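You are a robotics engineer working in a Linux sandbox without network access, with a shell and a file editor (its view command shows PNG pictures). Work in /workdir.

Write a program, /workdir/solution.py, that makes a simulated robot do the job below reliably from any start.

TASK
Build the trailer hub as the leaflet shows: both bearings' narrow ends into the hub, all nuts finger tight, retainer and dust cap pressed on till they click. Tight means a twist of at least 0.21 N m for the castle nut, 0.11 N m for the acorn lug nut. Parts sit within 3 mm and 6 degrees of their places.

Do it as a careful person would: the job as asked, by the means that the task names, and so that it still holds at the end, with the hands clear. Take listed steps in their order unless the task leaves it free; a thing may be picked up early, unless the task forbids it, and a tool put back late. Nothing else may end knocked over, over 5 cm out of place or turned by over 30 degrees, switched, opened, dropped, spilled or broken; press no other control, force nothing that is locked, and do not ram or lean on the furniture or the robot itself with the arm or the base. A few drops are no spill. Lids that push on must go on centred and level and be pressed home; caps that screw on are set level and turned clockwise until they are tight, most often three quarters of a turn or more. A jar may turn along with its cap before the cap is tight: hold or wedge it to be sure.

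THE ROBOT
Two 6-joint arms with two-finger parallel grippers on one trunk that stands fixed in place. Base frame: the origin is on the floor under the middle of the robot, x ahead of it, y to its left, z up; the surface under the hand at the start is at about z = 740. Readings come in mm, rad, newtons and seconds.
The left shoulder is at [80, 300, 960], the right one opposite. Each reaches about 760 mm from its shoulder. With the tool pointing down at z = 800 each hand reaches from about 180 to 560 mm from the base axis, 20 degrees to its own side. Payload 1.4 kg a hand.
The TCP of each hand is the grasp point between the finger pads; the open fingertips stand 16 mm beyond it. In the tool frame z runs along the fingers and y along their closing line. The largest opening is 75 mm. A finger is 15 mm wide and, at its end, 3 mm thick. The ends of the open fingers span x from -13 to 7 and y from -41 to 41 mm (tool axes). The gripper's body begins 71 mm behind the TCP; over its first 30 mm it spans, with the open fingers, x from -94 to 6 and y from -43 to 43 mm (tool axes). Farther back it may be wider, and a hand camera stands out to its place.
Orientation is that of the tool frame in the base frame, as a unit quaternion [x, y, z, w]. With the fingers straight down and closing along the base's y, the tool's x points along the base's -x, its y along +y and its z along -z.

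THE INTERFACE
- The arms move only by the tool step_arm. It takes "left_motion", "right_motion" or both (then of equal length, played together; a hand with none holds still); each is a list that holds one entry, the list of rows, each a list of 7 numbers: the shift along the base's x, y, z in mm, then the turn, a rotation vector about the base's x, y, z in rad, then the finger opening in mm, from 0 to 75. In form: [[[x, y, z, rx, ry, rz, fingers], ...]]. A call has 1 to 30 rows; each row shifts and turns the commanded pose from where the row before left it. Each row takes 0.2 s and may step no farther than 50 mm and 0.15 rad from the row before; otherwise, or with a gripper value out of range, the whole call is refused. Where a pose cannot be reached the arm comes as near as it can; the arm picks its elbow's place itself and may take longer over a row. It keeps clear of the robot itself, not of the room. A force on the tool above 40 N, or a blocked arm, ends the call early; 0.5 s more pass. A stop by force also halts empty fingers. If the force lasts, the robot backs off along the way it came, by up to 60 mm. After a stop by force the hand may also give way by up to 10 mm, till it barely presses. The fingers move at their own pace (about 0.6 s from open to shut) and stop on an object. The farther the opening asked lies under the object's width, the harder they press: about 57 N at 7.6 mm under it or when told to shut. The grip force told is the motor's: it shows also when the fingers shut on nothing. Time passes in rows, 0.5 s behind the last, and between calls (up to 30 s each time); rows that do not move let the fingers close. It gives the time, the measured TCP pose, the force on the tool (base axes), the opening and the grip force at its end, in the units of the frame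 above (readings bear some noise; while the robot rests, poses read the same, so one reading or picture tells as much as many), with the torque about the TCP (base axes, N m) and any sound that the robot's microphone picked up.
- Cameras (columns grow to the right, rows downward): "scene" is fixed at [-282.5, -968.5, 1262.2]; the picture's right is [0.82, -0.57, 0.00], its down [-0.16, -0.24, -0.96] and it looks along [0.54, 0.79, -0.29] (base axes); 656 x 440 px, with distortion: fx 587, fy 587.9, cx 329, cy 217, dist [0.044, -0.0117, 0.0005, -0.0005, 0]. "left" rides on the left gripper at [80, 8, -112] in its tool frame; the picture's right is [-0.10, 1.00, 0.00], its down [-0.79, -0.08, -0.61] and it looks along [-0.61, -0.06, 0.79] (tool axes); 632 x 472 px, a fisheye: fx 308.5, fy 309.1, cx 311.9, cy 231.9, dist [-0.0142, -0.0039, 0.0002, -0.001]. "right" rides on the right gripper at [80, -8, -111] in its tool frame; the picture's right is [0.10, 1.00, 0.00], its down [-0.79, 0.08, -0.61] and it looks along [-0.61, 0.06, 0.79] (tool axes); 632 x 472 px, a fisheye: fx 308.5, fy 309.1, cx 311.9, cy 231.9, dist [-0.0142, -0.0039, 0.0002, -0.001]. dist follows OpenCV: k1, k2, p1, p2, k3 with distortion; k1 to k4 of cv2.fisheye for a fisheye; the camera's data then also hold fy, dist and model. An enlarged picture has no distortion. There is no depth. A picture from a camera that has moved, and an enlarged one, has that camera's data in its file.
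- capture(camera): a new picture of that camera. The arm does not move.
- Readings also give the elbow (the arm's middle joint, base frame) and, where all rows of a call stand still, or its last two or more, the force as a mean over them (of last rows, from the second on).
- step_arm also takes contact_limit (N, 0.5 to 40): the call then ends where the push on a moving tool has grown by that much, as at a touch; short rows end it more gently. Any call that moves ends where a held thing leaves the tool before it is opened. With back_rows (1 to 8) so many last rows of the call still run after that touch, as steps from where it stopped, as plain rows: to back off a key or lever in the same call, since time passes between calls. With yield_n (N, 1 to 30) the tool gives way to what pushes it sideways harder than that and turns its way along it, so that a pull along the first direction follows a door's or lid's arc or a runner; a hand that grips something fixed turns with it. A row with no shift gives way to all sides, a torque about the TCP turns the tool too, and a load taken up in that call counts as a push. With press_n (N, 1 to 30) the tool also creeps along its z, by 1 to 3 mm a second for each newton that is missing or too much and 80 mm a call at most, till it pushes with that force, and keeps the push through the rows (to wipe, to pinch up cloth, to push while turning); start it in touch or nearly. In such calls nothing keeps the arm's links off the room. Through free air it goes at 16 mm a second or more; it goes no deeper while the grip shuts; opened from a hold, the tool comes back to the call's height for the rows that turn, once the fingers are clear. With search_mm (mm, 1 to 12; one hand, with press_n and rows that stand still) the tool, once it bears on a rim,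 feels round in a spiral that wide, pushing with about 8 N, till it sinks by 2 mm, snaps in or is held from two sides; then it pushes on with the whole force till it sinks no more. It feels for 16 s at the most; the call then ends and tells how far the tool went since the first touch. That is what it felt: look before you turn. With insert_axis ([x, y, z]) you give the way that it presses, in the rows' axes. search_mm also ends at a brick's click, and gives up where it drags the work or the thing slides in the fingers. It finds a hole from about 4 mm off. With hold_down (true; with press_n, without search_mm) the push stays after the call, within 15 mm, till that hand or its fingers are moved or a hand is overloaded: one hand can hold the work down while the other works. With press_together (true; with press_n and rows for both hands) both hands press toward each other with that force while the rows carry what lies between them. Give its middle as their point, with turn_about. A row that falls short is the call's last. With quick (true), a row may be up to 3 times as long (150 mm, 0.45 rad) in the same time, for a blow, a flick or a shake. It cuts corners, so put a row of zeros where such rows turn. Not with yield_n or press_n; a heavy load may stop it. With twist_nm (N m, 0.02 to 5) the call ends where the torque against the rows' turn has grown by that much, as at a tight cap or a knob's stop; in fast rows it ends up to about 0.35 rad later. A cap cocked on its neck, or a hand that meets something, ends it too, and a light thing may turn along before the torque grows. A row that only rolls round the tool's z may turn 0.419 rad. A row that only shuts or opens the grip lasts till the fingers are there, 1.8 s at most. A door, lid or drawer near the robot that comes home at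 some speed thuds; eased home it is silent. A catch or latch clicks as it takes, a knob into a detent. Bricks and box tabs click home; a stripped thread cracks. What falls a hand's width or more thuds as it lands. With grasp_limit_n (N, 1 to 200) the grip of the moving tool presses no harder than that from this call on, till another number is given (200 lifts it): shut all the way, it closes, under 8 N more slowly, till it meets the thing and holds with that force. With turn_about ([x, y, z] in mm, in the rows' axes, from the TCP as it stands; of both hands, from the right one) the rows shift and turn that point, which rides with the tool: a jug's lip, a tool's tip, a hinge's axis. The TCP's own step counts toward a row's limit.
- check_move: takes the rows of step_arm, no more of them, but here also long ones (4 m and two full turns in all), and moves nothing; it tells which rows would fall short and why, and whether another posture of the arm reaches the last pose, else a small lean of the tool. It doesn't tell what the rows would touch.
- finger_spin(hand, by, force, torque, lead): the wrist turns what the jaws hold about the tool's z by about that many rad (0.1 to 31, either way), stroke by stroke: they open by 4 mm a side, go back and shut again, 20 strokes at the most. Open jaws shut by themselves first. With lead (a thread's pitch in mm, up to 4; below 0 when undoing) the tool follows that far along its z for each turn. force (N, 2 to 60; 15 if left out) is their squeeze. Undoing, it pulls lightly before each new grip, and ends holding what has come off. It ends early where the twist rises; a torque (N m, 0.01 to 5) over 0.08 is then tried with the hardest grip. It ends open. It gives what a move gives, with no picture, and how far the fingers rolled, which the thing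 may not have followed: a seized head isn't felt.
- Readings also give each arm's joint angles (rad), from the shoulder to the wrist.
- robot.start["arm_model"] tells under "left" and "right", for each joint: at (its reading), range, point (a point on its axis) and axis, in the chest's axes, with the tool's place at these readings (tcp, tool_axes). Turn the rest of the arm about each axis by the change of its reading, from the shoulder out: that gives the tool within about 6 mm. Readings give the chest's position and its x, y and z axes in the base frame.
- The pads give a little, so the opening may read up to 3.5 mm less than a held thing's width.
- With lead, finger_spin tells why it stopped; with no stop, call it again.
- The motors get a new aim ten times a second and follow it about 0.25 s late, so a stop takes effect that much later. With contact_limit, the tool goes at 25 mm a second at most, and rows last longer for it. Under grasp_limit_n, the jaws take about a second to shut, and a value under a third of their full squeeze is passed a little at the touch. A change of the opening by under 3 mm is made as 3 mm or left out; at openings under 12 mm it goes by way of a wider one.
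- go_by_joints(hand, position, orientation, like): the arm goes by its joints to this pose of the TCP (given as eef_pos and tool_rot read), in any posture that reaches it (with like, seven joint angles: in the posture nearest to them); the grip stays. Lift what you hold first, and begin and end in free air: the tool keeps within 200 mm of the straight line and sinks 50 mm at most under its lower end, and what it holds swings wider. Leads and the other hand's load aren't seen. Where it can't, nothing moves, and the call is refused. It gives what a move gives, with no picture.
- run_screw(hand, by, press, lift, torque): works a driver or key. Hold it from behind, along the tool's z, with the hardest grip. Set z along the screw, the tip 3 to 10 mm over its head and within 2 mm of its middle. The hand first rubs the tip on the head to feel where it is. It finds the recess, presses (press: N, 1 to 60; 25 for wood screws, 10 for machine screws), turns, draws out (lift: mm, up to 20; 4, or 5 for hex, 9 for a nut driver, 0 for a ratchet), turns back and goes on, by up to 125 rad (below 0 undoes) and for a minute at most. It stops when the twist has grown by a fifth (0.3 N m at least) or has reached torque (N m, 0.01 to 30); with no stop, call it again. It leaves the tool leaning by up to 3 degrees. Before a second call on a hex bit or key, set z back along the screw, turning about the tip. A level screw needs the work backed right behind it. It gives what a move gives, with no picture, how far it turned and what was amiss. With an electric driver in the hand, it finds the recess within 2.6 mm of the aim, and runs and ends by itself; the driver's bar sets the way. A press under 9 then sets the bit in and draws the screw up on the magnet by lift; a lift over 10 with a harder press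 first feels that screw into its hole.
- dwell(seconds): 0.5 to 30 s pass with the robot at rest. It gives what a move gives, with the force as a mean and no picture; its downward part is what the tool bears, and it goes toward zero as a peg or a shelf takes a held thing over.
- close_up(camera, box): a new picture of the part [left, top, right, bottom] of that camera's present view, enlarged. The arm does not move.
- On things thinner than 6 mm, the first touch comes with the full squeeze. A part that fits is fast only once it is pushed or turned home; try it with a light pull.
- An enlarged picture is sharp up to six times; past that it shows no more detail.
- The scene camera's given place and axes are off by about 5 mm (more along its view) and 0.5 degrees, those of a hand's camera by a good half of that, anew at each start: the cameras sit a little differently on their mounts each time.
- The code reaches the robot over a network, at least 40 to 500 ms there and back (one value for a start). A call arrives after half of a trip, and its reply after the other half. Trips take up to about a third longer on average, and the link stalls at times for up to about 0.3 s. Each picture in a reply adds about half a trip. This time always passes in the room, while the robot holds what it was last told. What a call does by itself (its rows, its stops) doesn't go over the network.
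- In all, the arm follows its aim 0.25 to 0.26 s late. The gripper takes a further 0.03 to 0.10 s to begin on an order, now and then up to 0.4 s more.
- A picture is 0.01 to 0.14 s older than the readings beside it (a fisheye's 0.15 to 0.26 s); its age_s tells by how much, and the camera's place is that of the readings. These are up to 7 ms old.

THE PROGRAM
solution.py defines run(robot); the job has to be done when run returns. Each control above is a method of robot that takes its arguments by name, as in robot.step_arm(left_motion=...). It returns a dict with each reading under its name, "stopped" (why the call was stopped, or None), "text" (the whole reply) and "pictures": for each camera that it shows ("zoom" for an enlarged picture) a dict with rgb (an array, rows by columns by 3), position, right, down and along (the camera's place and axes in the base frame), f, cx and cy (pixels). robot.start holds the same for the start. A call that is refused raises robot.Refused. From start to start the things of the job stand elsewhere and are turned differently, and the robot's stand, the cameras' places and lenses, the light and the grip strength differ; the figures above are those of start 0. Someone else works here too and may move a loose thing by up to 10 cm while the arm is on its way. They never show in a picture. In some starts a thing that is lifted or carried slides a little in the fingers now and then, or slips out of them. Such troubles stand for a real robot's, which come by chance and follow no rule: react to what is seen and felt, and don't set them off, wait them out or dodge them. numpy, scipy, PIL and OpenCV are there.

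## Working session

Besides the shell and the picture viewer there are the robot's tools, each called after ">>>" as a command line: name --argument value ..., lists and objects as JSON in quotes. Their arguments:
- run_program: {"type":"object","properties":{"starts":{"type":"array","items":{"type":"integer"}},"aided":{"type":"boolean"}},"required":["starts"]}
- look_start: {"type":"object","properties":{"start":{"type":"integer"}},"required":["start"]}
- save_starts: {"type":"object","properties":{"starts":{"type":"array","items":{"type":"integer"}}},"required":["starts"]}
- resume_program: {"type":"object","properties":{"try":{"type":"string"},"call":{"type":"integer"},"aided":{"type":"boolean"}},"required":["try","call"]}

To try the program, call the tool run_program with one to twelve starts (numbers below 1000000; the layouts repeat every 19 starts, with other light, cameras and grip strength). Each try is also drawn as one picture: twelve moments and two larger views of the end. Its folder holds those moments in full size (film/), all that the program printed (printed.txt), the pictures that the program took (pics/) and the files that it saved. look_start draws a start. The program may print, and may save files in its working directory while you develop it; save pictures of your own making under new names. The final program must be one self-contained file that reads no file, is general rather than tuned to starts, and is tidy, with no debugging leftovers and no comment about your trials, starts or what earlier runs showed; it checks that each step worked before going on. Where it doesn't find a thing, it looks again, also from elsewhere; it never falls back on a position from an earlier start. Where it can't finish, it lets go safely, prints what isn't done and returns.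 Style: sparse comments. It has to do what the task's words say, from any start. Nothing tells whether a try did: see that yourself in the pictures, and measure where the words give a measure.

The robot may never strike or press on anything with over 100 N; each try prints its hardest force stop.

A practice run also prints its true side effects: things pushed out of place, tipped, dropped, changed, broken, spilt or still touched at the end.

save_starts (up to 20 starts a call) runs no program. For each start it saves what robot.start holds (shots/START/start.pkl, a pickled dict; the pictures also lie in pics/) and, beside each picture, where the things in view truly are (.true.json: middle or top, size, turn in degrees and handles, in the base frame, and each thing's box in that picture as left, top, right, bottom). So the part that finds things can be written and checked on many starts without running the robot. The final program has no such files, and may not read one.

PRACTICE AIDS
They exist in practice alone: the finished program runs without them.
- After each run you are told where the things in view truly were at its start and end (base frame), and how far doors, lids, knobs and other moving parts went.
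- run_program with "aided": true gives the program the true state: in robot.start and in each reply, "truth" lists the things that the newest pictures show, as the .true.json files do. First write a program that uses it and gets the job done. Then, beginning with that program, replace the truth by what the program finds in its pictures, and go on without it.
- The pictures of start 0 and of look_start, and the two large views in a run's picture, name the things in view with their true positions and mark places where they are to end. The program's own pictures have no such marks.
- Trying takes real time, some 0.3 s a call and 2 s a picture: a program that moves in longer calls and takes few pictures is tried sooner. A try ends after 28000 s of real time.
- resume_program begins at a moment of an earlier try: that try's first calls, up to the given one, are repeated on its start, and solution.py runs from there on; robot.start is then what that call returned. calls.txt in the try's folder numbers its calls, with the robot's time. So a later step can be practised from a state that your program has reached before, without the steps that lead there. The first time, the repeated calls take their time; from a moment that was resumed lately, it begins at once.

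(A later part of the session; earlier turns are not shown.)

```bash
cd /workdir; cat src/6b_survey.py
```

```text
# ---------------------------------------------------------------- looking round

GRID = np.dstack(np.meshgrid(np.arange(170, 800, 2.0), np.arange(-420, 700, 2.0), [TABLE + 8], indexing="ij"))
LOOKOUTS = [(330, -260), (570, -240), (450, -120), (330, -20), (570, 60), (330, 230), (570, 400), (330, 500)]
PARTS = [seal, inner, outer, hub, washer, castle, retainer, cap] + 5 * [lug]


def plan_view(hand, picture):
    """The table as seen from straight above, and where the picture shows it past the fingers."""
    rgb, known = picture.sample(GRID, 2)
    ray = (GRID - picture.pose.p) @ picture.pose.R @ hand.mount.R.T
    return rgb, known & (ray[..., 0] > -0.53 * ray[..., 2])


def disc(size):
    return cv2.getStructuringElement(cv2.MORPH_ELLIPSE, (size, size))


def grown(mask, size):
    return cv2.dilate(mask.astype(np.uint8), disc(size)) > 0


def shrunk(mask, size):
    return ~grown(~mask, size)


def opened(mask, size):
    return grown(shrunk(mask, size), size)


def blobs(mask, least):
    count, labels, stats, _ = cv2.connectedComponentsWithStats(mask.astype(np.uint8))
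    return [labels == k for k in sorted(range(1, count), key=lambda k: -stats[k, 4]) if stats[k, 4] >= least]


def hull_of(cells):
    corners = cv2.convexHull(np.clip(cells, -5000, 5000).round().astype(np.int32)[:, ::-1])
    return cv2.fillConvexPoly(np.zeros(GRID.shape[:2], np.uint8), corners, 1) > 0


def cell_of(points):
    return (points - GRID[0, 0])[..., :2] / 2


def on_ray(eye, points, height):
    return eye + (points - eye) * ((height - eye[2]) / np.minimum(points[..., 2:] - eye[2], -1))


def shadow(solids, eye):
    """The cells of the plan view that solids cover as seen from eye."""
    mask = np.zeros(GRID.shape[:2], bool)
    for x, y, c, s, a, b, r, *heights in solids:
        rim = [(u + a * np.sign(u), v + b * np.sign(v)) for u, v in polygon(r + 0.01, 12, 0.1)]
        points = np.array([(x + c * u - s * v, y + s * u + c * v, z) for u, v in rim for z in heights])
        mask |= hull_of(cell_of(on_ray(eye, points, TABLE + 8)))
    return mask


def hues(rgb):
    """How much redder than blue, and how much greener than either."""
    r, g, b = np.moveaxis(np.log(rgb + 8.0), -1, 0)
    return r - b, g - np.maximum(r, b)


def green_plate(rgb, known):
    """About where the stand's plate lies, going by its near edge."""
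    green = opened(known & (hues(rgb)[1] > 0.08) & (GRID[..., 1] > -200) & (GRID[..., 0] < 680), 5)
    for blob in blobs(grown(green, 21), 900):
        x, y, _ = GRID[blob & green].T
        return np.array([x.min() + 60, (y.min() + y.max()) / 2, TABLE])


def share_in_view(picture, thing):
    uv = picture.project(thing.pose @ outline_of(thing.kind.shape, thing.pose, picture.pose.p)[0])
    return ((uv > 0) & (uv < picture.rgb.shape[1::-1])).all(1).mean()


def axes_at(tilts, count):
    return [about(2, 2 * np.pi * k / count) @ about(1, tilt * DEGREE) @ Z
            for tilt in tilts for k in range(count if tilt % 180 else 1)]


def ways_to_lie(kind, oddness):
    """The axes and spins of a part that lies plainly (0), leans on an edge (1) or has tumbled (2)."""
    if kind is lug:
        return [(axis, np.pi / 6 * (abs(axis[2]) < 0.9)) for axis in axes_at(([92], [0, 68, 114], [180, 45])[oddness], 24)]
    tumbled = [] if kind is outer else [90] if kind in (seal, inner, washer) else [90, 180]
    axes = axes_at(([0], [14, 29], tumbled)[oddness], (1, 8, 16)[oddness])
    return [(axis, spin * DEGREE) for axis in axes for spin in ((0, 15, 30, 45) if kind is castle else (0,))]


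def evidence(patch, shape, pose, others):
    """By how many mm a shape's edges that show in the patch outweigh those that do not."""
    points, tangents = outline_of(shape, pose, patch.pose.p, others)
    if len(points) < 12:
        return -99.0
    uv, normal, _ = patch.project(pose @ points, tangents @ pose.R.T)
    g = patch.profiles(uv, normal, np.arange(-2, 2.1, 0.5))
    peak = g[:, 2:-2].max(1)
    apart = (uv[:, None] - uv) * patch.grain
    crowd = np.exp(-(apart ** 2).sum(2) / 18 - (apart * normal[:, None]).sum(2) ** 2 / 0.7).sum(1) / 7.5
    return float(((edginess(peak) * (peak >= 0.97 * g.max(1)) - 0.33) / crowd * patch.covers(uv)).sum())


class Survey(Bench):
    def viewpoint(self, hand, point, distance, slant, heading):
        """The tool pose that shows a point from a distance, slant away from the vertical."""
        R = tool_axes(heading, slant - 13 * DEGREE)
        return Pose(point - distance * tool_axes(heading, slant)[:, 2] - R @ hand.mount.p, R)

    def usable(self, hand, pose):
        q = hand.inverse(pose)
        return ease(q) > 0.03 and self.room(hand, q)[0] > 25

    def overlook(self, hand, point, distance=400, aside=0.0, slant=0):
        """Bring the camera over a point, about as asked, and take in the whole view."""
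        self.make_way(hand)
        point = np.array([*point[:2], TABLE + 10])
        ahead = bearing_of(point - shoulder(hand.side))
        views = itertools.product(range(220, 700, 40), range(12, 64, 6), np.arange(-5, 6) * 0.3)
        for far, tilt, turned in sorted(views, key=lambda v: abs(v[0] - distance) / 5 + abs(v[1] - slant) + 18 * abs(v[2] - aside)):
            pose = self.viewpoint(hand, point, far, tilt * DEGREE, ahead + turned)
            if self.usable(hand, pose):
                hand.opening = 75.0
                self.travel(hand, pose)
                return hand.look()
        raise Trouble("no view of the table")

    def hand_for(self, point):
        return self.left if point[1] > -10 else self.right

    @staticmethod
    def screens(hand):
        """What hides a part of the view: the fingers and what they hold."""
        return [(fingers(hand.width), hand.pose)] + ([(hand.held.kind.shape, hand.part)] if hand.held else [])

    def tall(self, point, skip=None):
        """The things that may hide a point."""
        return [t for t in (self.stand, *self.mounted, *self.things) if t is not skip and np.linalg.norm(t.centre - point) < 260
                and (t.kind.height > 40 or (t.kind is cap and t in self.mounted))]

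    @staticmethod
    def fix_camera(hand, pictures):
        """Find where the camera truly sits from the fingertips, which stay put while the table passes."""
        rgb = np.median([picture.rgb for picture in pictures], 0).astype(np.uint8)
        kind = Kind("fingers", fingers(75), 45, 10, grain=0.3)
        guesses = [Pose(unit(hand.mount.p) * depth) for depth in np.arange(-14, 14.1, 2)]
        pose, score = locate(Picture({**hand.lens, "rgb": rgb}, hand.mount), kind, guesses, 10, (5, 0.002), tries=5)
        log('camera', hand.name, pose.p, score)  #dev
        hand.mount = pose.inv @ hand.mount

    def sight_landmark(self, hand, read, picture, thing, reach):
        """Look for the stand or the board in a picture, and note how it lay to the tool."""
        tool, ray = picture.pose @ hand.mount.inv, unit(thing.centre - picture.pose.p)
        guesses = [thing.pose.shifted(0.75 * depth * ray).turned(about(2, a))
                   for depth in np.arange(-reach, reach + 1, 8) for a in ((0, -0.06, 0.06) if reach > 20 else (0,))]
        pose, score = locate(picture, thing.kind, guesses, reach, (8, 0.04), [(fingers(75), tool)])
        log('  seen', thing.kind.name, hand.name, pose and pose.p - thing.pose.p, score)  #dev
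        if score > 0.45:
            self.sightings.append((hand, read, thing, tool.inv @ pose))
            self.calibrate(hand)
        return score > 0.45

    def calibrate(self, hand):
        """Fit an arm's joint offsets to its sightings; the left arm's also fix the places of what it saw."""
        sightings = [sighting[1:] for sighting in self.sightings if sighting[0] is hand]
        loose = [thing for thing in (self.stand, self.board) if thing and hand is self.left]
        start = np.concatenate([np.zeros(9), *([*t.pose.p[:2], bearing_of(t.pose.R[:, 0])] for t in loose)])
        doubt = np.array([0.006] * 3 + [0.05] * 3 + [3] * 3 + [100] * 3 * len(loose))

        def apply(x):
            # However the wrist is askew, the readings place the fingertips well near the home posture.
            hand.offsets, hand.shift = x[:6], x[6:9] + forward(hand.side, HOME).p - forward(hand.side, HOME + x[:6]).p
            for thing, (px, py, yaw) in zip(loose, x[9:].reshape(-1, 3)):
                thing.pose = Pose([px, py, TABLE], about(2, yaw))

        def misfit(x):
            apply(x)
            parts = [(x - start) / doubt]
            for read, thing, seen in sightings:
                pose, middle = hand.forward(read + x[:6]) @ seen, thing.kind.middle * Z
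                blur = np.linalg.norm(seen.p - hand.mount.p) / 200
                parts += [(pose @ middle - thing.centre) / blur, rotvec(pose.R @ thing.pose.R.T) / blur / 0.004]
            return np.concatenate(parts)

        fit = least_squares(misfit, start, loss="soft_l1", x_scale=[0.01] * 6 + [3] * 3 + [3, 3, 0.01] * len(loose))
        apply(fit.x)
        log('calibrate', hand.name, np.degrees(fit.x[:6]), fit.x[6:], 'rms', np.sqrt((fit.fun[len(start):].reshape(-1, 6) ** 2).mean(0)))  #dev

    def find_stand(self, hand):
        points = [self.stand.pose.p if self.stand else (480, 200), (440, 80), (470, 330), (560, 200), (370, 200)] * 3
        for _ in range(15):
            point = points.pop(0)
            plate = green_plate(*plan_view(hand, self.overlook(hand, point)))
            if plate is not None and np.linalg.norm(plate[:2] - point[:2]) > 70:
                points.insert(0, plate)
            elif plate is not None:
                if hand is self.left:
                    self.stand = Thing(stand, Pose(plate))
                if self.sight_landmark(hand, hand.read, hand.look((plate + 70 * Z, 165)), self.stand, 64):
                    return
        raise Trouble("cannot find the stand")

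    def study_stand(self, hand, count):
        """Look at the stand from postures as unlike as can be."""
        chance, seen = self.random, [hand.q]
        for _ in range(count):
            poses = (self.viewpoint(hand, self.stand.centre, chance.uniform(230, 330 if hand is self.left else 600),
                                    chance.uniform(18, 60) * DEGREE, chance.uniform(-1.8, 1.8)) for _ in range(300))
            poses = list(itertools.islice((pose for pose in poses if self.usable(hand, pose)), 20))
            with contextlib.suppress(Trouble):
                self.travel(hand, max(poses, default=hand.pose, key=lambda pose: min(
                    np.linalg.norm((hand.inverse(pose) - q) * [1, 2, 2, 1, 1, 0.4]) for q in seen)))
                picture = hand.look((self.stand.centre, 135))
                if self.sight_landmark(hand, hand.read, picture, self.stand, 32 if len(seen) < 3 else 16):
                    seen.append(hand.q)

    def get_bearings(self):
        """Find the stand, the board and the table's edges, and how the arms and their cameras truly sit."""
        views = []
        for point in LOOKOUTS:
            hand = self.hand_for(point)
            picture = self.overlook(hand, point)
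            views.append((hand, hand.read, picture))
        for hand, count in ((self.left, 6), (self.right, 2)):
            self.fix_camera(hand, [picture for who, _, picture in views if who is hand])
            self.find_stand(hand)
            self.study_stand(hand, count)
        lookouts = views[:]
        self.find_board(views)
        for (hand, read, picture), thing in itertools.product(lookouts, filter(None, (self.board, self.stand))):
            picture.pose = hand.forward(read + hand.offsets) @ hand.mount
            if share_in_view(picture, thing) > 0.6 and np.linalg.norm(thing.centre - picture.pose.p) < 560:
                self.sight_landmark(hand, read, picture, thing, 24)
        self.chart(*self.mosaic(views))

    def mosaic(self, views):
        """How much warmer in colour than the mat each cell is, by the steepest view of it, and which were seen."""
        warmth, steepest = np.zeros(GRID.shape[:2]), np.full(GRID.shape[:2], 0.45)
        for hand, read, picture in views:
            picture.pose = hand.forward(read + hand.offsets) @ hand.mount
            rgb, known = plan_view(hand, picture)
            steep = known * -unit(GRID - picture.pose.p)[..., 2]
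            warm = hues(rgb)[0]
            warmth = np.where(steep > steepest, warm - np.percentile(warm[known], 15), warmth)
            steepest = np.maximum(steepest, steep)
        return warmth, steepest > 0.45

    def find_board(self, views):
        wood = opened(self.mosaic(views)[0] > 0.62, 25)
        for blob in blobs(wood, 5000)[:1]:
            (x, y), _, yaw = cv2.minAreaRect(GRID[blob][:, :2].astype(np.float32))
            self.board = Thing(board, Pose([x, y, TABLE], about(2, ((yaw + 45) % 90 - 135) * DEGREE)))
            for hand in self.hands:
                for point in (self.board.centre, self.board.centre + 30 * X):
                    picture = self.overlook(hand, point, 440, self.random.uniform(-0.5, 0.5))
                    views.append((hand, hand.read, picture))
                    self.sight_landmark(hand, hand.read, picture, self.board, 32)

    def chart(self, warmth, known):
        """Mark out the mat and the leaflet, and see where the hub lies."""
        mat = opened(known & (warmth < 0.2), 9)
        self.mat = hull_of(np.argwhere(np.any(blobs(mat, 3000), 0)))
        overhead = np.array([400, 0, 1e5])
        grey = known & ~mat & ~shadow([s for t in (self.stand, self.board) if t for s in t.solids()], overhead)
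        depth = cv2.distanceTransform((grey & self.mat).astype(np.uint8), cv2.DIST_L2, 5) * (GRID[..., 0] < 660)
        peaks = np.argwhere((depth == cv2.dilate(depth, disc(61))) & (depth > 15))
        for i, j in sorted(peaks, key=lambda peak: peak[0] / 10 - depth[tuple(peak)])[:4]:
            if self.find_hub(GRID[i, j]):
                grey &= np.linalg.norm((GRID - self.things[-1].centre)[..., :2], axis=-1) > 100
                break
        self.unknown = []
        for blob in blobs(opened(grey & grown(self.mat, 41) & (GRID[..., 0] > 560) & (abs(GRID[..., 1] - 170) < 480), 31), 2000)[:1]:
            front = np.array([GRID[column.argmax(), j] for j, column in enumerate(blob.T) if column.any()])
            lines = [(about(2, a), front @ about(2, a)) for a in np.arange(-25, 26) * DEGREE]
            R, local = max(lines, key=lambda line: (line[1][:, 0] < np.percentile(line[1][:, 0], 10) + 6).sum())
            foot = local[local[:, 0] < np.percentile(local[:, 0], 10) + 14]
            x, y, half = np.median(foot[:, 0]) - 5, (foot[0, 1] + foot[-1, 1]) / 2, 445 - min(np.ptp(foot[:, 1]), 420) / 2
            self.unknown = [solid(R @ [x + 100 + 14 * k, y, TABLE], 0, 40 * k + 40, (100 - 14 * k, half), bearing_of(R[:, 0]))
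                            for k in range(7)]
            log('leaflet', R @ [x + 100, y, 0], bearing_of(R[:, 0]) / DEGREE, half)  #dev

    def find_hub(self, point):
        hand = self.hand_for(point)
        try:
            picture = self.overlook(hand, point)
        except Trouble:
            return False
        guesses = hub.spins(Pose([*point[:2], self.ground(point)]))
        pose, score = locate(picture, hub, guesses, 70, (8, 0.06), self.screens(hand))
        if score > 0.3:
            picture = hand.look((pose @ (45 * Z), 110))
            pose, score = locate(picture, hub, hub.spins(pose), 10, (6, 0.06), self.screens(hand))
        log('hub?', point, pose and pose.p, score)  #dev
        if score > 0.5:
            self.things.append(self.grounded(Thing(hub, pose), picture.pose.p))
        return score > 0.5

    def grounded(self, thing, eye):
        """Slide a thing along its line of sight till it rests on what is under it."""
        centre, axis = thing.centre, thing.pose.axis
        for level in (Z, -Z):
            if angle(axis, level) < (5 if self.uneven(centre, thing.kind.span) else 12) * DEGREE:
                thing.pose, axis = thing.pose.turned(swing(axis, level), centre), level
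        downhill = unit(axis * [1, 1, 0]) * np.sign(axis[2])
        if thing.kind is lug:
            downhill *= -14 * (abs(axis[2]) > 0.15)
        else:
            downhill *= 0.8 * thing.kind.radius * (abs(axis[2]) > 0.6)
        height = self.ground(centre + downhill) + thing.kind.rise(axis)
        if abs(height - centre[2]) < 16:
            thing.pose = thing.pose.shifted(on_ray(eye, centre, height) - centre)
        return thing

    def oddities(self, hand, picture, passed):
        """The cells in good view whose colour is not that of the mat, the board, the plate or a known thing."""
        rgb, known = plan_view(hand, picture)
        eye, (warmth, green) = picture.pose.p, hues(rgb)
        plate, wood = (shadow(t.solids()[:1] if t else [], eye) for t in (self.stand, self.board))
        hidden = shadow(self.stand.solids()[1:] + self.unknown + [s for t in self.things + self.mounted for s in t.solids()], eye)
        known &= shrunk(self.mat, 13) & ~grown(hidden, 7) & (unit(GRID - eye)[..., 2] < -0.62) & ~passed
        bare = known & ~plate & ~wood
        if bare.sum() < 200:
            return known & False
        warmth -= np.median(warmth[bare])
        plain = (((warmth < 0.16) & ~shrunk(plate | wood, 9)) | ((green > 0.03) & grown(plate, 9))
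                 | ((warmth > 0.56) & (warmth < 1.2) & grown(wood, 9)))
        rim = grown(plate | wood, 9) & ~shrunk(plate | wood, 9)
        return known & (opened(~plain, 5) | (opened(~plain, 3) & ~rim) | ((green > 0.08) & ~grown(plate, 9)))

    def identify(self, hand, picture, spot, kinds):
        """The part, of some kinds, that a picture shows near a spot of the plan view, and the evidence for it."""
        eye, floor, fits = picture.pose.p, self.ground(spot), [(0.0, None)]
        others = self.screens(hand) + [(t.kind.shape, t.pose) for t in self.tall(spot)]
        patches = {gain: [Patch(picture, spot, 52, grain, gain) for grain in (0.7, 0.3)] for gain in {k.gain for k in kinds}}

        def attempt(kind, guesses, reach, count, doubt):
            coarse, fine = patches[kind.gain]
            hits = [hit for guess in guesses for hit in search(coarse, kind.shape, guess, reach, others[:1])]
            for _, prior in sorted(hits, key=lambda hit: -hit[0])[:count]:
                pose = refine(coarse, kind.shape, prior, prior, (3, 0.1), others, (4, 3, 2, 2))
                pose = refine(fine, kind.shape, pose, prior, (3, 0.1), others, (4, 3, 2))
                fits.append((evidence(fine, kind.shape, pose, others) - doubt, Thing(kind, pose)))
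                self.debug.append((round(fits[-1][0]), kind.name, oddness))  #dev
            return max(fits, key=lambda fit: fit[0])

        for oddness, enough in enumerate((70, 45, 35)):
            for kind in kinds:
                guesses = [kind.posed(on_ray(eye, spot, floor + kind.rise(axis) - 4 * (oddness == 1)), axis, spin)
                           for axis, spin in ways_to_lie(kind, oddness)]
                weight, thing = attempt(kind, guesses, 20, 6 if kind is lug else 3, 6 * (oddness > 0))
            if weight > enough and (oddness or not self.uneven(thing.centre, thing.kind.span)):
                break
        if thing and thing.kind is lug:
            heading = bearing_of(thing.pose.axis)
            guesses = [lug.posed(thing.centre, about(2, heading + a) @ [1, 0, -0.04], spin)
                       for a in (-0.15, 0, 0.15, 3, 3.14, 3.3) for spin in (np.pi / 6, 0)]
            weight, thing = attempt(lug, guesses, 8, 8, 0)
        if thing: trace(thing.kind.name, patches[thing.kind.gain][1], [(thing.kind.shape, thing.pose, others)], weight)  #dev
        return weight, thing

    def lacking(self, known=None):
        """The kinds of part that are not among some things, or all that are known; a bearing may lie either way up."""
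        count = collections.Counter(inner if kind is outer else kind for kind in PARTS)
        count.subtract(inner if t.kind is outer else t.kind for t in (self.things + self.mounted if known is None else known))
        return [kind for kind in dict.fromkeys(PARTS) if count[inner if kind is outer else kind] > 0]

    def take_fix(self, hand, picture):
        """Make the hand's reckoning agree with the nearest landmark in a whole view."""
        for thing in sorted(filter(None, (self.board, self.hub or self.stand)), key=lambda t: np.linalg.norm(t.centre - picture.pose.p)):
            if share_in_view(picture, thing) > 0.55:
                pose, score = locate(picture, thing.kind, [thing.pose], 24, (5, 0.015), self.screens(hand), tries=2)
                if score > 0.5:
                    hand.register(pose @ (thing.kind.middle * Z), thing.centre)
                    log('  fix', thing.kind.name, pose @ (thing.kind.middle * Z) - thing.centre, score)  #dev
                    picture.pose = hand.eye
                    return

    def scan(self, hand, picture):
        """Name whatever unknown things a whole view shows."""
        self.take_fix(hand, picture)
        passed, kinds = np.zeros(GRID.shape[:2], bool), [kind for kind in self.lacking(self.mounted) if kind is not hub]
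        for _ in range(14):
            found = blobs(shrunk(grown(self.oddities(hand, picture, passed), 9), 9), 40)
            if not found or not self.lacking():
                return
            cells = GRID[found[0]]
            far = cells[np.linalg.norm(cells - cells.mean(0), axis=1).argmax()]
            spot = cells[np.linalg.norm(cells - far, axis=1) < 68].mean(0)
            weight, thing = self.identify(hand, hand.look((spot, 60)), spot, kinds)
            sure = thing and weight > (55 if thing.kind not in self.lacking() else 30 if thing.kind is lug else 45)
            if sure:
                thing.evidence = weight
                self.note(self.grounded(thing, picture.pose.p))
            passed |= np.linalg.norm(GRID - spot, axis=-1) < (8 if sure else 26)

    def scan_flange(self, hand):
        """Look for what may have fallen on the hub's flange."""
        picture = hand.look((np.array([*self.hub.pose.p[:2], FLANGE]), 105))
        for x, y in polygon(50, 11):
            if self.lacking():
                weight, thing = self.identify(hand, picture, np.array([x, y, 0]) + [*self.hub.pose.p[:2], FLANGE + 8], self.lacking())
                if weight > 45 and all(np.linalg.norm(t.centre - thing.centre) > 19 for t in self.mounted):
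                    thing.evidence = weight
                    self.note(self.grounded(thing, picture.pose.p))

    def note(self, thing):
        """Keep a thing in mind, unless there is better evidence for its spot; it may have been moved there."""
        log('found', thing.kind.name, thing.centre, 'tilt', angle(thing.pose.axis, Z) / DEGREE, thing.evidence)  #dev
        rivals = [t for t in self.things if np.linalg.norm(thing.centre - t.centre) < 0.35 * (thing.kind.width + t.kind.width)]
        if all(thing.evidence > t.evidence for t in rivals):
            single = thing.kind not in (inner, outer, lug)
            self.things = [t for t in self.things if t not in rivals and not (single and t.kind is thing.kind)] + [thing]

    def survey(self, first=()):
        """Look over the table, from ever other sides, till every part is accounted for."""
        chance = self.random
        views = [(point, 330, aside, 0) for point in first for aside in (0, -0.9, 0.9)] + [(point, 400, 0, 0) for point in LOOKOUTS]
        for _ in range(2):
            views += [(self.stand.centre + [30, 0, 0], 320, aside, 30) for aside in (-1.5, 1.5, 0)]
            views += [(point + chance.uniform(-60, 60, 2), 350, chance.uniform(-1.2, 1.2), 25) for point in np.array(LOOKOUTS)]
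        for point, distance, aside, slant in views:
            if not self.lacking():
                break
            hand = self.hand_for(point)
            with contextlib.suppress(Trouble):
                if hub in self.lacking():
                    self.find_hub(np.array([*point[:2], TABLE]))
                self.scan(hand, self.overlook(hand, point, distance, aside, slant))
                if self.hub and self.lacking() and slant == 30:
                    self.scan_flange(hand)
```

```bash
cd /workdir; cat src/3_pictures.py; cat dev/x19.py; cat lg.sh; cat dev/devtools.py
```

```text
# ---------------------------------------------------------------- pictures

class Picture:
    """A picture with its camera at pose (x right, y down, z along the view)."""

    def __init__(self, data, pose):
        self.rgb, self.pose = np.ascontiguousarray(data["rgb"]), pose
        self.f = np.array([data["f"], data.get("fy", data["f"])])
        self.centre = np.array([data["cx"], data["cy"]])
        self.dist = data["dist"] if data.get("model") == "fisheye" else None

    def project(self, points):
        v = self.pose.inv @ points
        if self.dist is None:
            return self.centre + self.f * v[..., :2] / np.maximum(v[..., 2:], 1e-3)
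        r = np.hypot(v[..., 0], v[..., 1]) + 1e-9
        t = np.arctan2(r, v[..., 2])
        k = self.dist
        t = np.where(t < 1.05, t * (1 + t * t * (k[0] + t * t * (k[1] + t * t * (k[2] + t * t * k[3])))), 9)
        return self.centre + self.f * v[..., :2] * (t / r)[..., None]

    def sample(self, points, grain):
        """The colours at an array of points about grain mm apart, and where they are known."""
        uv = self.project(points).astype(np.float32)
        shrink = grain * self.f[0] / np.linalg.norm(points[len(points) // 2, points.shape[1] // 2] - self.pose.p)
        rgb = cv2.GaussianBlur(self.rgb, (0, 0), 0.45 * shrink) if shrink > 1.3 else self.rgb
        known = ((uv > 1) & (uv < np.array(rgb.shape[1::-1]) - 2)).all(-1)
        return cv2.remap(rgb, uv, None, cv2.INTER_LINEAR, borderMode=cv2.BORDER_REPLICATE), known


class Patch:
    """The part of a picture round a point, seen squarely, at grain mm a pixel."""

    def __init__(self, picture, point, half, grain, gain=1.0):
        eye = picture.pose.p
        self.pose = Pose(eye, swing(picture.pose.axis, point - eye) @ picture.pose.R)
        distance = np.linalg.norm(point - eye)
        self.grain, self.f, self.half = grain, distance / grain, int(half / grain)
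        u, v = np.meshgrid(*2 * [np.arange(-self.half, self.half + 1) * grain])
        self.rgb, self.known = picture.sample(self.pose @ np.dstack([u, v, 0 * u + distance]), grain)
        tone = cv2.GaussianBlur(np.log(self.rgb.astype(np.float32) + 20), (0, 0), 0.8)
        gx, gy = (cv2.Sobel(tone, -1, i, 1 - i, scale=1 / 8) for i in (1, 0))
        self.tensor = np.dstack([(a * b).sum(2) for a, b in ((gx, gx), (gx, gy), (gy, gy))])
        self.tensor *= self.known[..., None] * np.float32(gain ** 2)

    def project(self, points, tangents):
        v, t = self.pose.inv @ points, tangents @ self.pose.R
        xy = v[:, :2] / v[:, 2:]
        along = unit(t[:, :2] - xy * t[:, 2:])
        return self.half + self.f * xy, np.c_[-along[:, 1], along[:, 0]], v

    def covers(self, uv):
        i = np.clip(uv.round().astype(int), 0, 2 * self.half)
        return self.known[i[:, 1], i[:, 0]] & (abs(uv - self.half).max(1) < self.half - 1)

    @staticmethod
    def across(tensor, nx, ny):
        xx, xy, yy = np.moveaxis(tensor, -1, 0)
        energy = xx * nx * nx + 2 * xy * nx * ny + yy * ny * ny
        return np.sqrt(np.maximum(energy - 4 * (xx + yy - energy), 0))

    def profiles(self, uv, normal, offsets):
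        at = (uv[:, None] + normal[:, None] * offsets[:, None]).astype(np.float32)
        return self.across(cv2.remap(self.tensor, at, None, cv2.INTER_LINEAR), normal[:, :1], normal[:, 1:])

    def responses(self):
        if not hasattr(self, "maps"):
            t = np.arange(12) * np.pi / 12
            self.maps = np.array([cv2.GaussianBlur(edginess(self.across(self.tensor, np.cos(a), np.sin(a)), 0.05),
                                                   (0, 0), 0.8) for a in t], np.float32)
        return self.maps


def edginess(strength, half=0.03):
    return strength ** 2 / (strength ** 2 + half ** 2)


def search(patch, shape, pose, reach, others=(), count=1, samples=150):
    """Slide a shape across the patch by up to reach mm; gives the best (score, pose) pairs."""
    points, tangents = outline_of(shape, pose, patch.pose.p, others)
    if len(points) < 12:
        return []
    pick = np.linspace(0, len(points) - 1, min(samples, len(points))).astype(int)
    uv, normal, _ = patch.project(pose @ points[pick], tangents[pick] @ pose.R.T)
    n = max(1, int(reach / patch.grain))
    bins = np.round(np.arctan2(normal[:, 1], normal[:, 0]) / np.pi * 12).astype(int) % 12
    maps, total = patch.responses(), np.zeros((2 * n + 1, 2 * n + 1), np.float32)
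    for (u, v), b in zip(uv.round().astype(int).tolist(), bins):
        u0, v0 = max(0, n - u), max(0, n - v)
        part = maps[b, max(0, v - n):max(0, v + n + 1), max(0, u - n):max(0, u + n + 1)]
        total[v0:v0 + part.shape[0], u0:u0 + part.shape[1]] += part
    peaks = np.argwhere(total == cv2.dilate(total, np.ones((5, 5))))
    peaks = peaks[np.argsort(-total[tuple(peaks.T)])[:count]]
    scale = (patch.pose.inv @ pose.p)[2] / patch.f
    return [(total[v, u] / len(pick), pose.shifted(patch.pose.R @ [u - n, v - n, 0] * scale)) for v, u in peaks]


def refine(patch, shape, pose, prior, slack, others=(), reaches=(5, 4, 3, 2, 2)):
    """Pull a shape's edges onto those of the patch, held to prior within slack (mm, rad)."""
    stiff = np.repeat(1 / np.array(slack, float) ** 2, 3)
    points, tangents = outline_of(shape, pose, patch.pose.p, others)
    if len(points) < 12:
        return pose
    for reach in reaches:
        uv, normal, v = patch.project(pose @ points, tangents @ pose.R.T)
        offsets = np.arange(-reach - 1, reach + 1.1, 0.5)
        g = patch.profiles(uv, normal, offsets)
        left, mid, right = g[:, :-2], g[:, 1:-1], g[:, 2:]
        shift = offsets[1:-1] + 0.25 * (left - right) / np.minimum(left - 2 * mid + right, -1e-9)
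        worth = edginess(mid) * ((mid > left) & (mid >= right))
        shift = np.where(worth > 0, shift, 99)
        push = patch.f / v[:, 2:] * np.c_[normal, -(normal * v[:, :2]).sum(1) / v[:, 2]] @ patch.pose.R.T
        J = np.c_[push, np.cross(points @ pose.R.T, push)]
        off = np.r_[pose.p - prior.p, rotvec(pose.R @ prior.R.T)]
        step = np.zeros(6)
        for width in (0.7 * reach, 0.5 * reach, 0.4 * reach):
            w = worth * np.exp(-0.5 * ((shift - (J @ step)[:, None]) / width) ** 2)
            w /= (w.sum(1, keepdims=True) + 0.15) * (2 * width) ** 2
            step = np.linalg.solve(J.T * w.sum(1) @ J + np.diag(stiff), J.T @ (w * shift).sum(1) - stiff * off)
        pose = Pose(pose.p + step[:3], turn(step[3:]) @ pose.R)
    return pose


def match(patch, shape, pose, others=()):
    """The share of a shape's visible edges that lie on edges of the patch, and their number."""
    points, tangents = outline_of(shape, pose, patch.pose.p, others)
    uv, normal, _ = patch.project(pose @ points, tangents @ pose.R.T)
    inside = patch.covers(uv)
    if inside.sum() < 12:
        return 0.0, 0
    g = patch.profiles(uv[inside], normal[inside], np.arange(-2, 2.1, 0.5))
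    peak = g[:, 2:-2].max(1)
    return float((edginess(peak) * (peak >= g.max(1) * 0.97)).mean()), int(inside.sum())


def locate(picture, kind, guesses, reach, slack, others=(), tries=3):
    """The pose near one of the guesses at which a kind of thing best fits the picture, and how well."""
    middle = kind.middle * Z
    coarse = Patch(picture, guesses[0] @ middle, kind.span + reach + 4, 2.4 * kind.grain, kind.gain)
    hits = [(score, pose, guess) for guess in guesses
            for score, pose in search(coarse, kind.shape, guess, reach, others, count=2)]
    best, fine = (None, 0.0), None
    for _, pose, guess in sorted(hits, key=lambda hit: -hit[0])[:tries]:
        prior = Pose(pose.p, guess.R)
        pose = refine(coarse, kind.shape, pose, prior, slack, others, (4, 3, 2, 2))
        if fine is None or np.linalg.norm(pose.p - anchor) > 4:
            fine, anchor = Patch(picture, pose @ middle, kind.span + 8, kind.grain, kind.gain), pose.p
        pose = refine(fine, kind.shape, pose, prior, slack, others, (4, 3, 2))
        score = match(fine, kind.shape, pose, others)[0]
        if score > best[1]:
            best = pose, score
            shown = fine  #dev
    if best[0] is not None: trace(kind.name, shown, [(kind.shape, best[0], others)], best[1])  #dev
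    return best


def run(robot):
    h=Hand(robot,'left'); h.anchor()
    goal=Pose([520,330,960],tool_axes(0.1,0.25))
    h.line(h.pose.shifted([0,0,80])); h.line(goal); h.adrift=True; h.anchor()
    def raw(rows,**k): h.call('step_arm',left_motion=[[list(map(float,r))+[75.] for r in rows]],**k); return h.reply
    def measure(tag):
        raw([[-20,0,20,0,0,-.1],[0]*6,[20,0,-20,0,0,.1],[0]*6,[0]*6,[0]*6]); print(tag,'t%d'%h.reply['time_s'],h.pose.p.round(1),(h.read*1e3).round().astype(int))
    measure('0'); measure('0')
    for k in range(3): raw([[0,.04,0,0,0,.0004]]*30)
    measure('tiny y+3.6 rz+36')
    for k in range(12): raw([[0,0,0,0,0,.3]]*4,quick=True); raw([[0,0,0,0,0,-.3]]*4,quick=True)
    measure('quick yaw')
    for k in range(12): raw([[-8,0,0,0,0,0]]*2); raw([[8,0,0,0,0,0]]*2)
    measure('small x')
    for k in range(20): raw([[0]*6])
    measure('null')
    t=h.reply['time_s']; h.adrift=True; h.anchor(); print('anchor',h.reply['time_s']-t); measure('anch')
    t=h.reply['time_s']; h.call('go_by_joints',hand='left',position=goal.p.tolist(),orientation=Rotation.from_matrix(goal.R).as_quat().tolist()); measure('goal'); print(h.reply['text'][-420:])
#!/bin/bash
# lg.sh run t0 t1 [exclude-regex] : log excerpt
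awk -v a=$2 -v b=$3 '$1+0>=a && $1+0<=b' /workdir/runs/$1*/log.txt | grep -v -E "stops so far: [0-9], the hardest at [0-9]* N.\]|settle|SAVED|WALL|travel|${4:-zzzz}" | sed -E 's/array//g; s/ +/ /g; s/\[ /[/g; s/([0-9]\.[0-9])[0-9]/\1/g; s/the commanded pose is now the measured one//; s/toolx.*//' | cut -c1-${W:-150}
import numpy as np, cv2, os, pickle, time
np.set_printoptions(precision=2, suppress=True, linewidth=220)
class D: n=0; on=True; clock=lambda: 0; sink=None; raw=0; keep=True
def fmt(a): return '%.2f'%a if isinstance(a,(float,np.floating)) else a
def log(*a):
    if D.on:
        with open('log.txt','a') as f: print('%6.1f'%D.clock(),*map(fmt,a),file=f)
def overlay(patch,items,label='',size=340):
    import lib
    scale=size/patch.rgb.shape[0]
    im=cv2.resize(patch.rgb[:,:,::-1].copy(),(size,size),interpolation=cv2.INTER_CUBIC if scale>1 else cv2.INTER_AREA)
    im=(255*(im/255.)**0.75).astype(np.uint8)
    for it in items:
        shape,pose=it[:2]; others=it[2] if len(it)>2 else ()
        P,T=lib.outline_of(shape,pose,patch.pose.p,others)
        if not len(P): continue
        uv,n,_=patch.project(pose@P,T@pose.R.T)
        for (u,v),(a,b) in zip((uv+.5)*scale-.5,n):
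            cv2.line(im,(int((u-b)*16),int((v+a)*16)),(int((u+b)*16),int((v-a)*16)),(0,0,255),1,cv2.LINE_AA,4)
    cv2.putText(im,label,(3,14),0,0.45,(0,255,255),1)
    return im
def trace(name,patch,items,score=0):
    if not D.on and D.sink is None: return
    D.n+=1
    im=overlay(patch,items,'%d %s %.2f t%.0f'%(D.n,name,score,D.clock()))
    if D.sink is not None: D.sink.append(im)
    else:
        os.makedirs('tr',exist_ok=True); cv2.imwrite('tr/%03d_%s.jpg'%(D.n,name.replace(' ','')),im)
def keep(obj):
    if D.on and D.keep:
        os.makedirs('raw',exist_ok=True); D.raw+=1; pickle.dump(obj,open('raw/%03d.pkl'%D.raw,'wb'))
def sheet(ims,cols,f='/tmp/m.png',size=None):
    if size: ims=[cv2.resize(i,(size,int(size*i.shape[0]/i.shape[1])),interpolation=cv2.INTER_AREA) for i in ims]
    h=max(i.shape[0] for i in ims); w=max(i.shape[1] for i in ims)
    M=np.zeros(((len(ims)+cols-1)//cols*h,cols*w,3),np.uint8)
    for k,i in enumerate(ims): M[k//cols*h:k//cols*h+i.shape[0],k%cols*w:k%cols*w+i.shape[1]]=i
    cv2.imwrite(f,M)
def moved(h,before,aims):
    if D.on:
        with open('moves.pkl','ab') as f: pickle.dump(dict(side=h.side,t=h.reply['time_s'],before=before,aim0=h.aim,aims=np.array(aims),read=h.read,held=h.held and h.held.kind.name,adrift=h.adrift,force=h.force,torque=np.array(h.reply[h.name+'_ft_torque']),text=h.reply['text']),f)
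def truth_of(hand):
    return getattr(hand,'truth',None) or []
def tell(hand,*names,above=0):
    T=[t for t in hand.reply.get('truth') or [] if any(n in t['name'] for n in names) and t['centre'][2]>above]
    if T: log('     truth',*['%s %s y%d t%d;'%(t['name'][-8:],t['centre'],t['yaw'],t['tilt']) for t in T])
def compare(hand,step,target):
    key={'inner bearing':'bearing','outer bearing':'bearing','hub':'wheel hub'}.get(step.kind.name,step.kind.name)
    c=hand.part@np.array([0,0,step.kind.middle]); T=[t for t in truth_of(hand) if key in t['name']]
    if not T: return
    t=min(T,key=lambda t:np.linalg.norm(np.array(t['centre'])-c)); H=[(t['centre'],t['yaw']) for t in truth_of(hand) if 'wheel hub' in t['name']]
    log('     cmp',step.kind.name,'rel',c-target.p,'true',t['centre'],'tilt',t['tilt'],'hub',H,'toolx',hand.pose.R[:,0])
```

```bash
cd /workdir; ls runs | tail -15; ls runs/052*; head -c 1500 runs/052*/calls.txt; cat runs/052*/printed.txt | head -20; cat dev/t_band.py | head -40; cat dev/t_band4.py
```

```text
050_start74
050_start75
051_start76
051_start77
051_start80
051_start82
051_start83
051_start85
051_start87
051_start88
051_start89
051_start90
051_start92
051_start93
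052_start4
calls.txt
film
film.png
moves.pkl
pics
printed.txt
solution.py
1 0.9 s go_by_joints
2 2.8 s step_arm
3 7.4 s step_arm
4 8.3 s go_by_joints
5 10.3 s step_arm
6 12.2 s step_arm
7 19.0 s step_arm
8 25.8 s step_arm
9 32.5 s step_arm
10 34.4 s step_arm
11 36.1 s step_arm
12 37.6 s step_arm
13 39.2 s step_arm
14 40.8 s step_arm
15 42.4 s step_arm
16 44.0 s step_arm
17 45.5 s step_arm
18 47.2 s step_arm
19 48.8 s step_arm
20 50.3 s step_arm
21 51.9 s step_arm
22 53.4 s step_arm
23 55.1 s step_arm
24 56.6 s step_arm
25 58.2 s step_arm
26 59.7 s step_arm
27 61.3 s step_arm
28 63.0 s step_arm
29 64.6 s step_arm
30 66.2 s step_arm
31 67.8 s step_arm
32 69.4 s step_arm
33 71.0 s step_arm
34 72.5 s step_arm
35 74.5 s step_arm
36 75.7 s step_arm
37 76.8 s step_arm
38 78.0 s step_arm
39 79.2 s step_arm
40 80.3 s step_arm
41 81.5 s step_arm
42 82.6 s step_arm
43 83.8 s step_arm
44 84.9 s step_arm
45 86.1 s step_arm
46 87.2 s step_arm
47 88.4 s step_arm
48 89.5 s step_arm
49 90.7 s step_arm
50 91.8 s step_arm
51 93.0 s step_arm
52 94.2 s step_arm
53 95.3 s step_arm
54 96.5 s step_arm
55 97.6 s step_arm
56 98.8 s step_arm
57 99.9 s step_arm
58 101.1 s step_arm
59 102.2 s step_arm
60 104.2 s step_arm
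61 105.2 s step_arm
62 106.1 s step_arm
63 107.1 s step_arm
64 108.1 s step_arm
65 109.0 s step_arm
66 110.0 s step_arm
67 111.0 s step_arm
68 111.9 s step_arm
69 113.0 s step_arm
70 113.9 s step_arm
71 114.9 s step_arm
72 115.8 s step_arm
73 116.8 s step_arm
74 117.7 s step_arm
75 118.7 s step_arm
76 119.7 s step_arm
77 120.6 s step_arm
78 121.6 s step_arm
790 t10 [517.6 329.7 967. ] [ -68  705  909 1264 1567   19]
0 t12 [514.8 329.3 966.5] [ -68  698  922 1265 1566   19]
tiny y+3.6 rz+36 t34 [514.7 328.3 965.3] [ -66  698  927 1262 1574   52]
quick yaw t74 [512.3 328.3 964.4] [ -66  695  935 1265 1574   49]
small x t104 [516.6 327.8 966.7] [ -65  702  915 1264 1574   56]
null t125 [514.4 327.9 968.3] [ -65  695  920 1269 1576   58]
anchor 0.9000000000000057
anch t128 [510.  327.1 972.3] [ -66  670  946 1265 1567   45]
goal t131 [514.2 328.5 966.6] [ -65  700  918 1271 1571   26]
t_ft_force: [0.2, 0.0, 0.2]
right_mean force: [-0.04, 0.05, 0.1]
right_ft_torque: [-0.04, 0.0, 0.03]
right_gripper_width: 74.9
right_gripper_force: 0.1
right_joint angles: [-0.007, 0.464, 0.0, 1.634, 1.037, 1.578, -0.009]
right_elbow: [198.0, -300.9, 1195.8]
left joints allow a turn about the tool's z of: [2.094, -2.094]
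chest position: [0.1, 0.1, 960.0]
chest axes: [[1.0, 0.0, 0.0], [0.0, 1.0, 0.0], [0.0, 0.0, 1.0]]
import sys,glob,pickle; sys.path.insert(0,'/workdir/dev')
from lib import *
M=[]
for r in sorted(glob.glob('/workdir/runs/051_*')):
    f=open(r+'/moves.pkl','rb')
    while True:
        try: m=pickle.load(f)
        except Exception: break
        m['run']=r[-2:]; M.append(m)
pickle.dump([{k:v for k,v in m.items() if k!='text'} for m in M],open('/tmp/M51.pkl','wb'))
M=[m for m in M if m['held'] is None and not m['adrift'] and forward(m['side'],m['read']).p[2]>765]
q=np.array([m['read'] for m in M]); d=np.array([m['aims'][-1]-m['read'] for m in M])*1e3; mv=np.array([m['read']-m['before'] for m in M])*1e3
da=np.array([m['aims'][-1]-m['aim0'] for m in M])*1e3; n=np.array([len(m['aims']) for m in M])
for j in (1,2,3):
  print('joint',j)
  for a,b in ((0,.7),(.7,.85),(.85,1),(1,1.15),(1.15,1.4),(1.4,1.8),(1.8,3)):
    k=(q[:,2]>a)&(q[:,2]<=b); small=k&(n<=2)
    f=lambda k:('%3d '%k.sum())+(str(np.percentile(d[k,j],[5,50,95]).round().astype(int)) if k.sum()>3 else '')
    print(' ',a,b,'| small up',f(small&(mv[:,j]>3)),'small down',f(small&(mv[:,j]<-3)),'still',f(small&(abs(mv[:,j])<1.5)),'| long',f(k&(n>5)))
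import sys,glob,pickle; sys.path.insert(0,'/workdir/dev')
from lib import *
import cv2
M=pickle.load(open('/tmp/M51.pkl','rb'))
runs=sorted({m['run'] for m in M}); img=np.full((130*len(runs),1500,3),255,np.uint8)
for i,r in enumerate(runs):
    y0=130*i+65; cv2.line(img,(0,y0),(1500,y0),(180,180,180)); cv2.putText(img,r,(2,y0-45),0,.5,(0,0,0))
    for g in (-30,30): cv2.line(img,(0,y0-g),(1500,y0-g),(230,230,230))
    for m in M:
        if m['run']!=r or m['side']!=1: continue
        x=int(m['t']*.7)
        if m['adrift']: cv2.line(img,(x,y0+50),(x,y0+60),(0,160,0))
        if m['held']=='hub' or len(m['aims'])<3: continue
        A=np.vstack([m['aim0'],m['aims']]); dA=np.diff(A[:,2]); big=np.nonzero(abs(dA)>.004)[0]
        if not len(big) or abs(m['read'][2]-m['before'][2])<.03: continue
        way=np.sign(dA[big[-1]]); ex=(m['aims'][-1]-m['read']+SAG)[2]-way*friction(1,m['read'])[2]
        cv2.circle(img,(x,int(y0-np.clip(ex*1e3,-60,60))),2,(0,0,255) if m['read'][2]<1.05 else (255,0,0) if m['read'][2]>1.4 else (0,170,220),-1)
cv2.imwrite('/tmp/m.png',img)
```

```bash
cd /workdir; for r in runs/051_*; do echo $r $(grep -c . $r/calls.txt) calls, $(grep -c -E "capture|close_up" $r/calls.txt) pics, $(tail -1 $r/calls.txt) $(cat $r/printed.txt | tail -1); done; grep -E "WALL|STEP" runs/051_start90/log.txt | paste - - | cut -c1-80; tail -1 runs/050*/printed.txt | grep -v "^$" | paste - - | cut -c1-120; cat dev/aid.py | head -60
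```

```text
runs/051_start76 1030 calls, 233 pics, 1030 1823.9 s step_arm END Abort('wall') 10 troubles 4 min 150
runs/051_start77 801 calls, 186 pics, 801 1250.9 s close_up END Abort('trouble9') 8 troubles 9 min 72
runs/051_start80 886 calls, 209 pics, 886 1941.6 s step_arm END Abort('wall') 11 troubles 2 min 150
runs/051_start82 1129 calls, 243 pics, 1129 1951.7 s close_up END Abort('wall') 12 troubles 3 min 150
runs/051_start83 237 calls, 80 pics, 237 412.9 s close_up END Abort('trouble9') 2 troubles 9 min 21
runs/051_start85 1183 calls, 257 pics, 1183 2131.4 s step_arm END Abort('wall') 9 troubles 7 min 150
runs/051_start87 1068 calls, 240 pics, 1068 1912.5 s close_up END Abort('wall') 12 troubles 4 min 150
runs/051_start88 950 calls, 221 pics, 950 1688.5 s dwell END Abort('trouble9') 12 troubles 9 min 141
runs/051_start89 1018 calls, 261 pics, 1018 2008.1 s close_up END Abort('trouble9') 11 troubles 9 min 142
runs/051_start90 1028 calls, 235 pics, 1028 1837.2 s step_arm END Abort('wall') 12 troubles 0 min 150
runs/051_start92 1028 calls, 235 pics, 1028 1898.3 s step_arm END Abort('wall') 11 troubles 2 min 150
runs/051_start93 1090 calls, 233 pics, 1090 1840.1 s step_arm END Abort('wall') 11 troubles 5 min 150
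 208.3 WALL 553	 208.3 STEP 0 grease seal
 317.3 WALL 989	 317.3 STEP 1 inner bearing
 365.4 WALL 1160	 365.4 STEP 2 hub
 491.4 WALL 1684	 491.4 STEP 3 outer bearing
 533.5 WALL 1840	 533.5 STEP 4 washer
 573.0 WALL 2032	 573.0 STEP 5 castle nut
 765.2 WALL 2701	 765.2 STEP 6 retainer
 834.9 WALL 3067	 834.9 STEP 7 dust cap
 906.6 WALL 3423	 906.6 STEP 8 lug nut
1094.7 WALL 4652	1094.7 STEP 9 lug nut
1297.1 WALL 5875	1297.1 STEP 10 lug nut
1486.6 WALL 6971	1486.6 STEP 11 lug nut
1673.0 WALL 8231	1673.0 STEP 12 lug nut
    if wall()-T0[0]>WALL*60: raise Abort('wall')	
from lib import *
import lib
STANDS=[(445,97),(505,150),(400,250),(445,150),(500,300),(490,310),(480,275),(510,215),(455,285),(550,150),(430,280),(450,140),(500,210),(440,100),(435,150),(455,100),(500,150),(490,220),(440,260)]
import pickle,os,re
def layout(): return int(re.search(r'start(\d+)',os.getcwd()).group(1))%19
def kind_of(t):
    n=t['name']
    if 'bearing' in n: return outer if t['tilt']>120 else inner
    return {'hub grease seal':seal,'alloy wheel hub':hub,'spindle washer':washer,'castle nut':castle,'nut retainer':retainer,'hub dust cap':cap,'acorn lug nut':lug}.get(n)
def from_truth(B,T):
    for t in T:
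        k=kind_of(t)
        if k is None: continue
        R=about(2,t['yaw']*DEGREE)
        B.things.append(Thing(k,Pose(np.array(t['centre'])-R@[0,0,k.middle],R)))
def tell(reply,*names):
    for t in reply.get('truth') or []:
        if any(n in t['name'] for n in names): log('   truth',t['name'],t['centre'],'yaw',t['yaw'],'tilt',t['tilt'],t['foot_top_z'])
def state(B):
    return dict(hands=[dict(offsets=h.offsets,shift=h.shift,mount=(h.mount.p,h.mount.R),given=(h.given.p,h.given.R),aim=h.aim,adrift=h.adrift,opening=h.opening,held=B.things.index(h.held) if h.held else None,hold=(h.hold.p,h.hold.R) if h.hold else None,lens=h.lens) for h in B.hands],
      things=[(t.kind.name,t.pose.p,t.pose.R) for t in B.things],mounted=[(t.kind.name,t.pose.p,t.pose.R) for t in B.mounted],stand=(B.stand.pose.p,B.stand.pose.R),
      sightings=[(h.name,r,s.p,s.R,t.kind.name) for h,r,t,s in B.sightings],started=B.started and (B.started.kind.name,B.started.pose.p,B.started.pose.R),clicked=B.left.clicked,mat=B.mat,fixtures=B.fixtures,v=1,unknown=B.unknown,board=B.board and (B.board.pose.p,B.board.pose.R))
class Counter:
    def __init__(s,robot): s.r=robot; s.n=0; s.start=robot.start; s.Refused=robot.Refused
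    def __getattr__(s,k):
        def f(**kw): s.n+=1; return getattr(s.r,k)(**kw)
        return f
def save(B,name):
    pickle.dump(state(B),open(name+'.state','wb')); log('SAVED',name,'after call',B.left.robot.n)
def restore(robot,f,cls):
    S=pickle.load(open(f,'rb')); K={k.name:k for k in vars(lib).values() if isinstance(k,Kind)}
    robot.start['pictures']=dict(left=S['hands'][0]['lens'],right=S['hands'][1]['lens'])
    B=cls(robot); B.unknown=S.get('unknown',[])
    B.things=[Thing(K[n],Pose(p,R)) for n,p,R in S['things']]; B.mounted=[Thing(K[n],Pose(p,R)) for n,p,R in S['mounted']]; B.stand=Thing(stand,Pose(*S['stand']))
    B.mat=S.get('mat') if S.get('mat') is not None else GRID[...,0]>225; B.fixtures=S['fixtures'] if S.get('v') else B.fixtures
    for h,s in zip(B.hands,S['hands']):
        h.offsets,_,h.mount,h.aim,h.adrift,h.opening=s['offsets'],s.get('load',0),Pose(*s['mount']),s['aim'],s['adrift'] or s['held'] is None,s['opening']
        h.given=Pose(*s['given']); h.shift=s.get('shift',np.zeros(3))
        if not S.get('v'): h.mount=h.mount.shifted(X)
        h.held=None if s['held'] is None else B.things[s['held']]; h.hold=Pose(*s['hold']) if s['hold'] else None
    if S.get('started'): B.started=Thing(K[S['started'][0]],Pose(*S['started'][1:]))
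    B.left.clicked=S.get('clicked') is True
    for s,t in zip(B.steps,B.mounted): s.thing=t
    B.hub=next((t for t in B.mounted if t.kind is hub),None)
    B.board=Thing(board,Pose(*S['board'])) if S.get('board') else None
    B.sightings=[(getattr(B,n),r,B.board if k==['board'] else B.stand,Pose(p,R)) for n,r,p,R,*k in S['sightings']]
    return B
def find(B,kind): return [t for t in B.things if t.kind is kind][0]
def txt(h): return [l.replace('left_ft_','') for l in h.reply['text'].split('\n') if not re.match('time_s|left_[egj]|left_tool|left_mean|right_|chest|left joints|truth',l)]
def yaw(R): return math.atan2(R[1,0],R[0,0])tail: option used in invalid context -- 1
```

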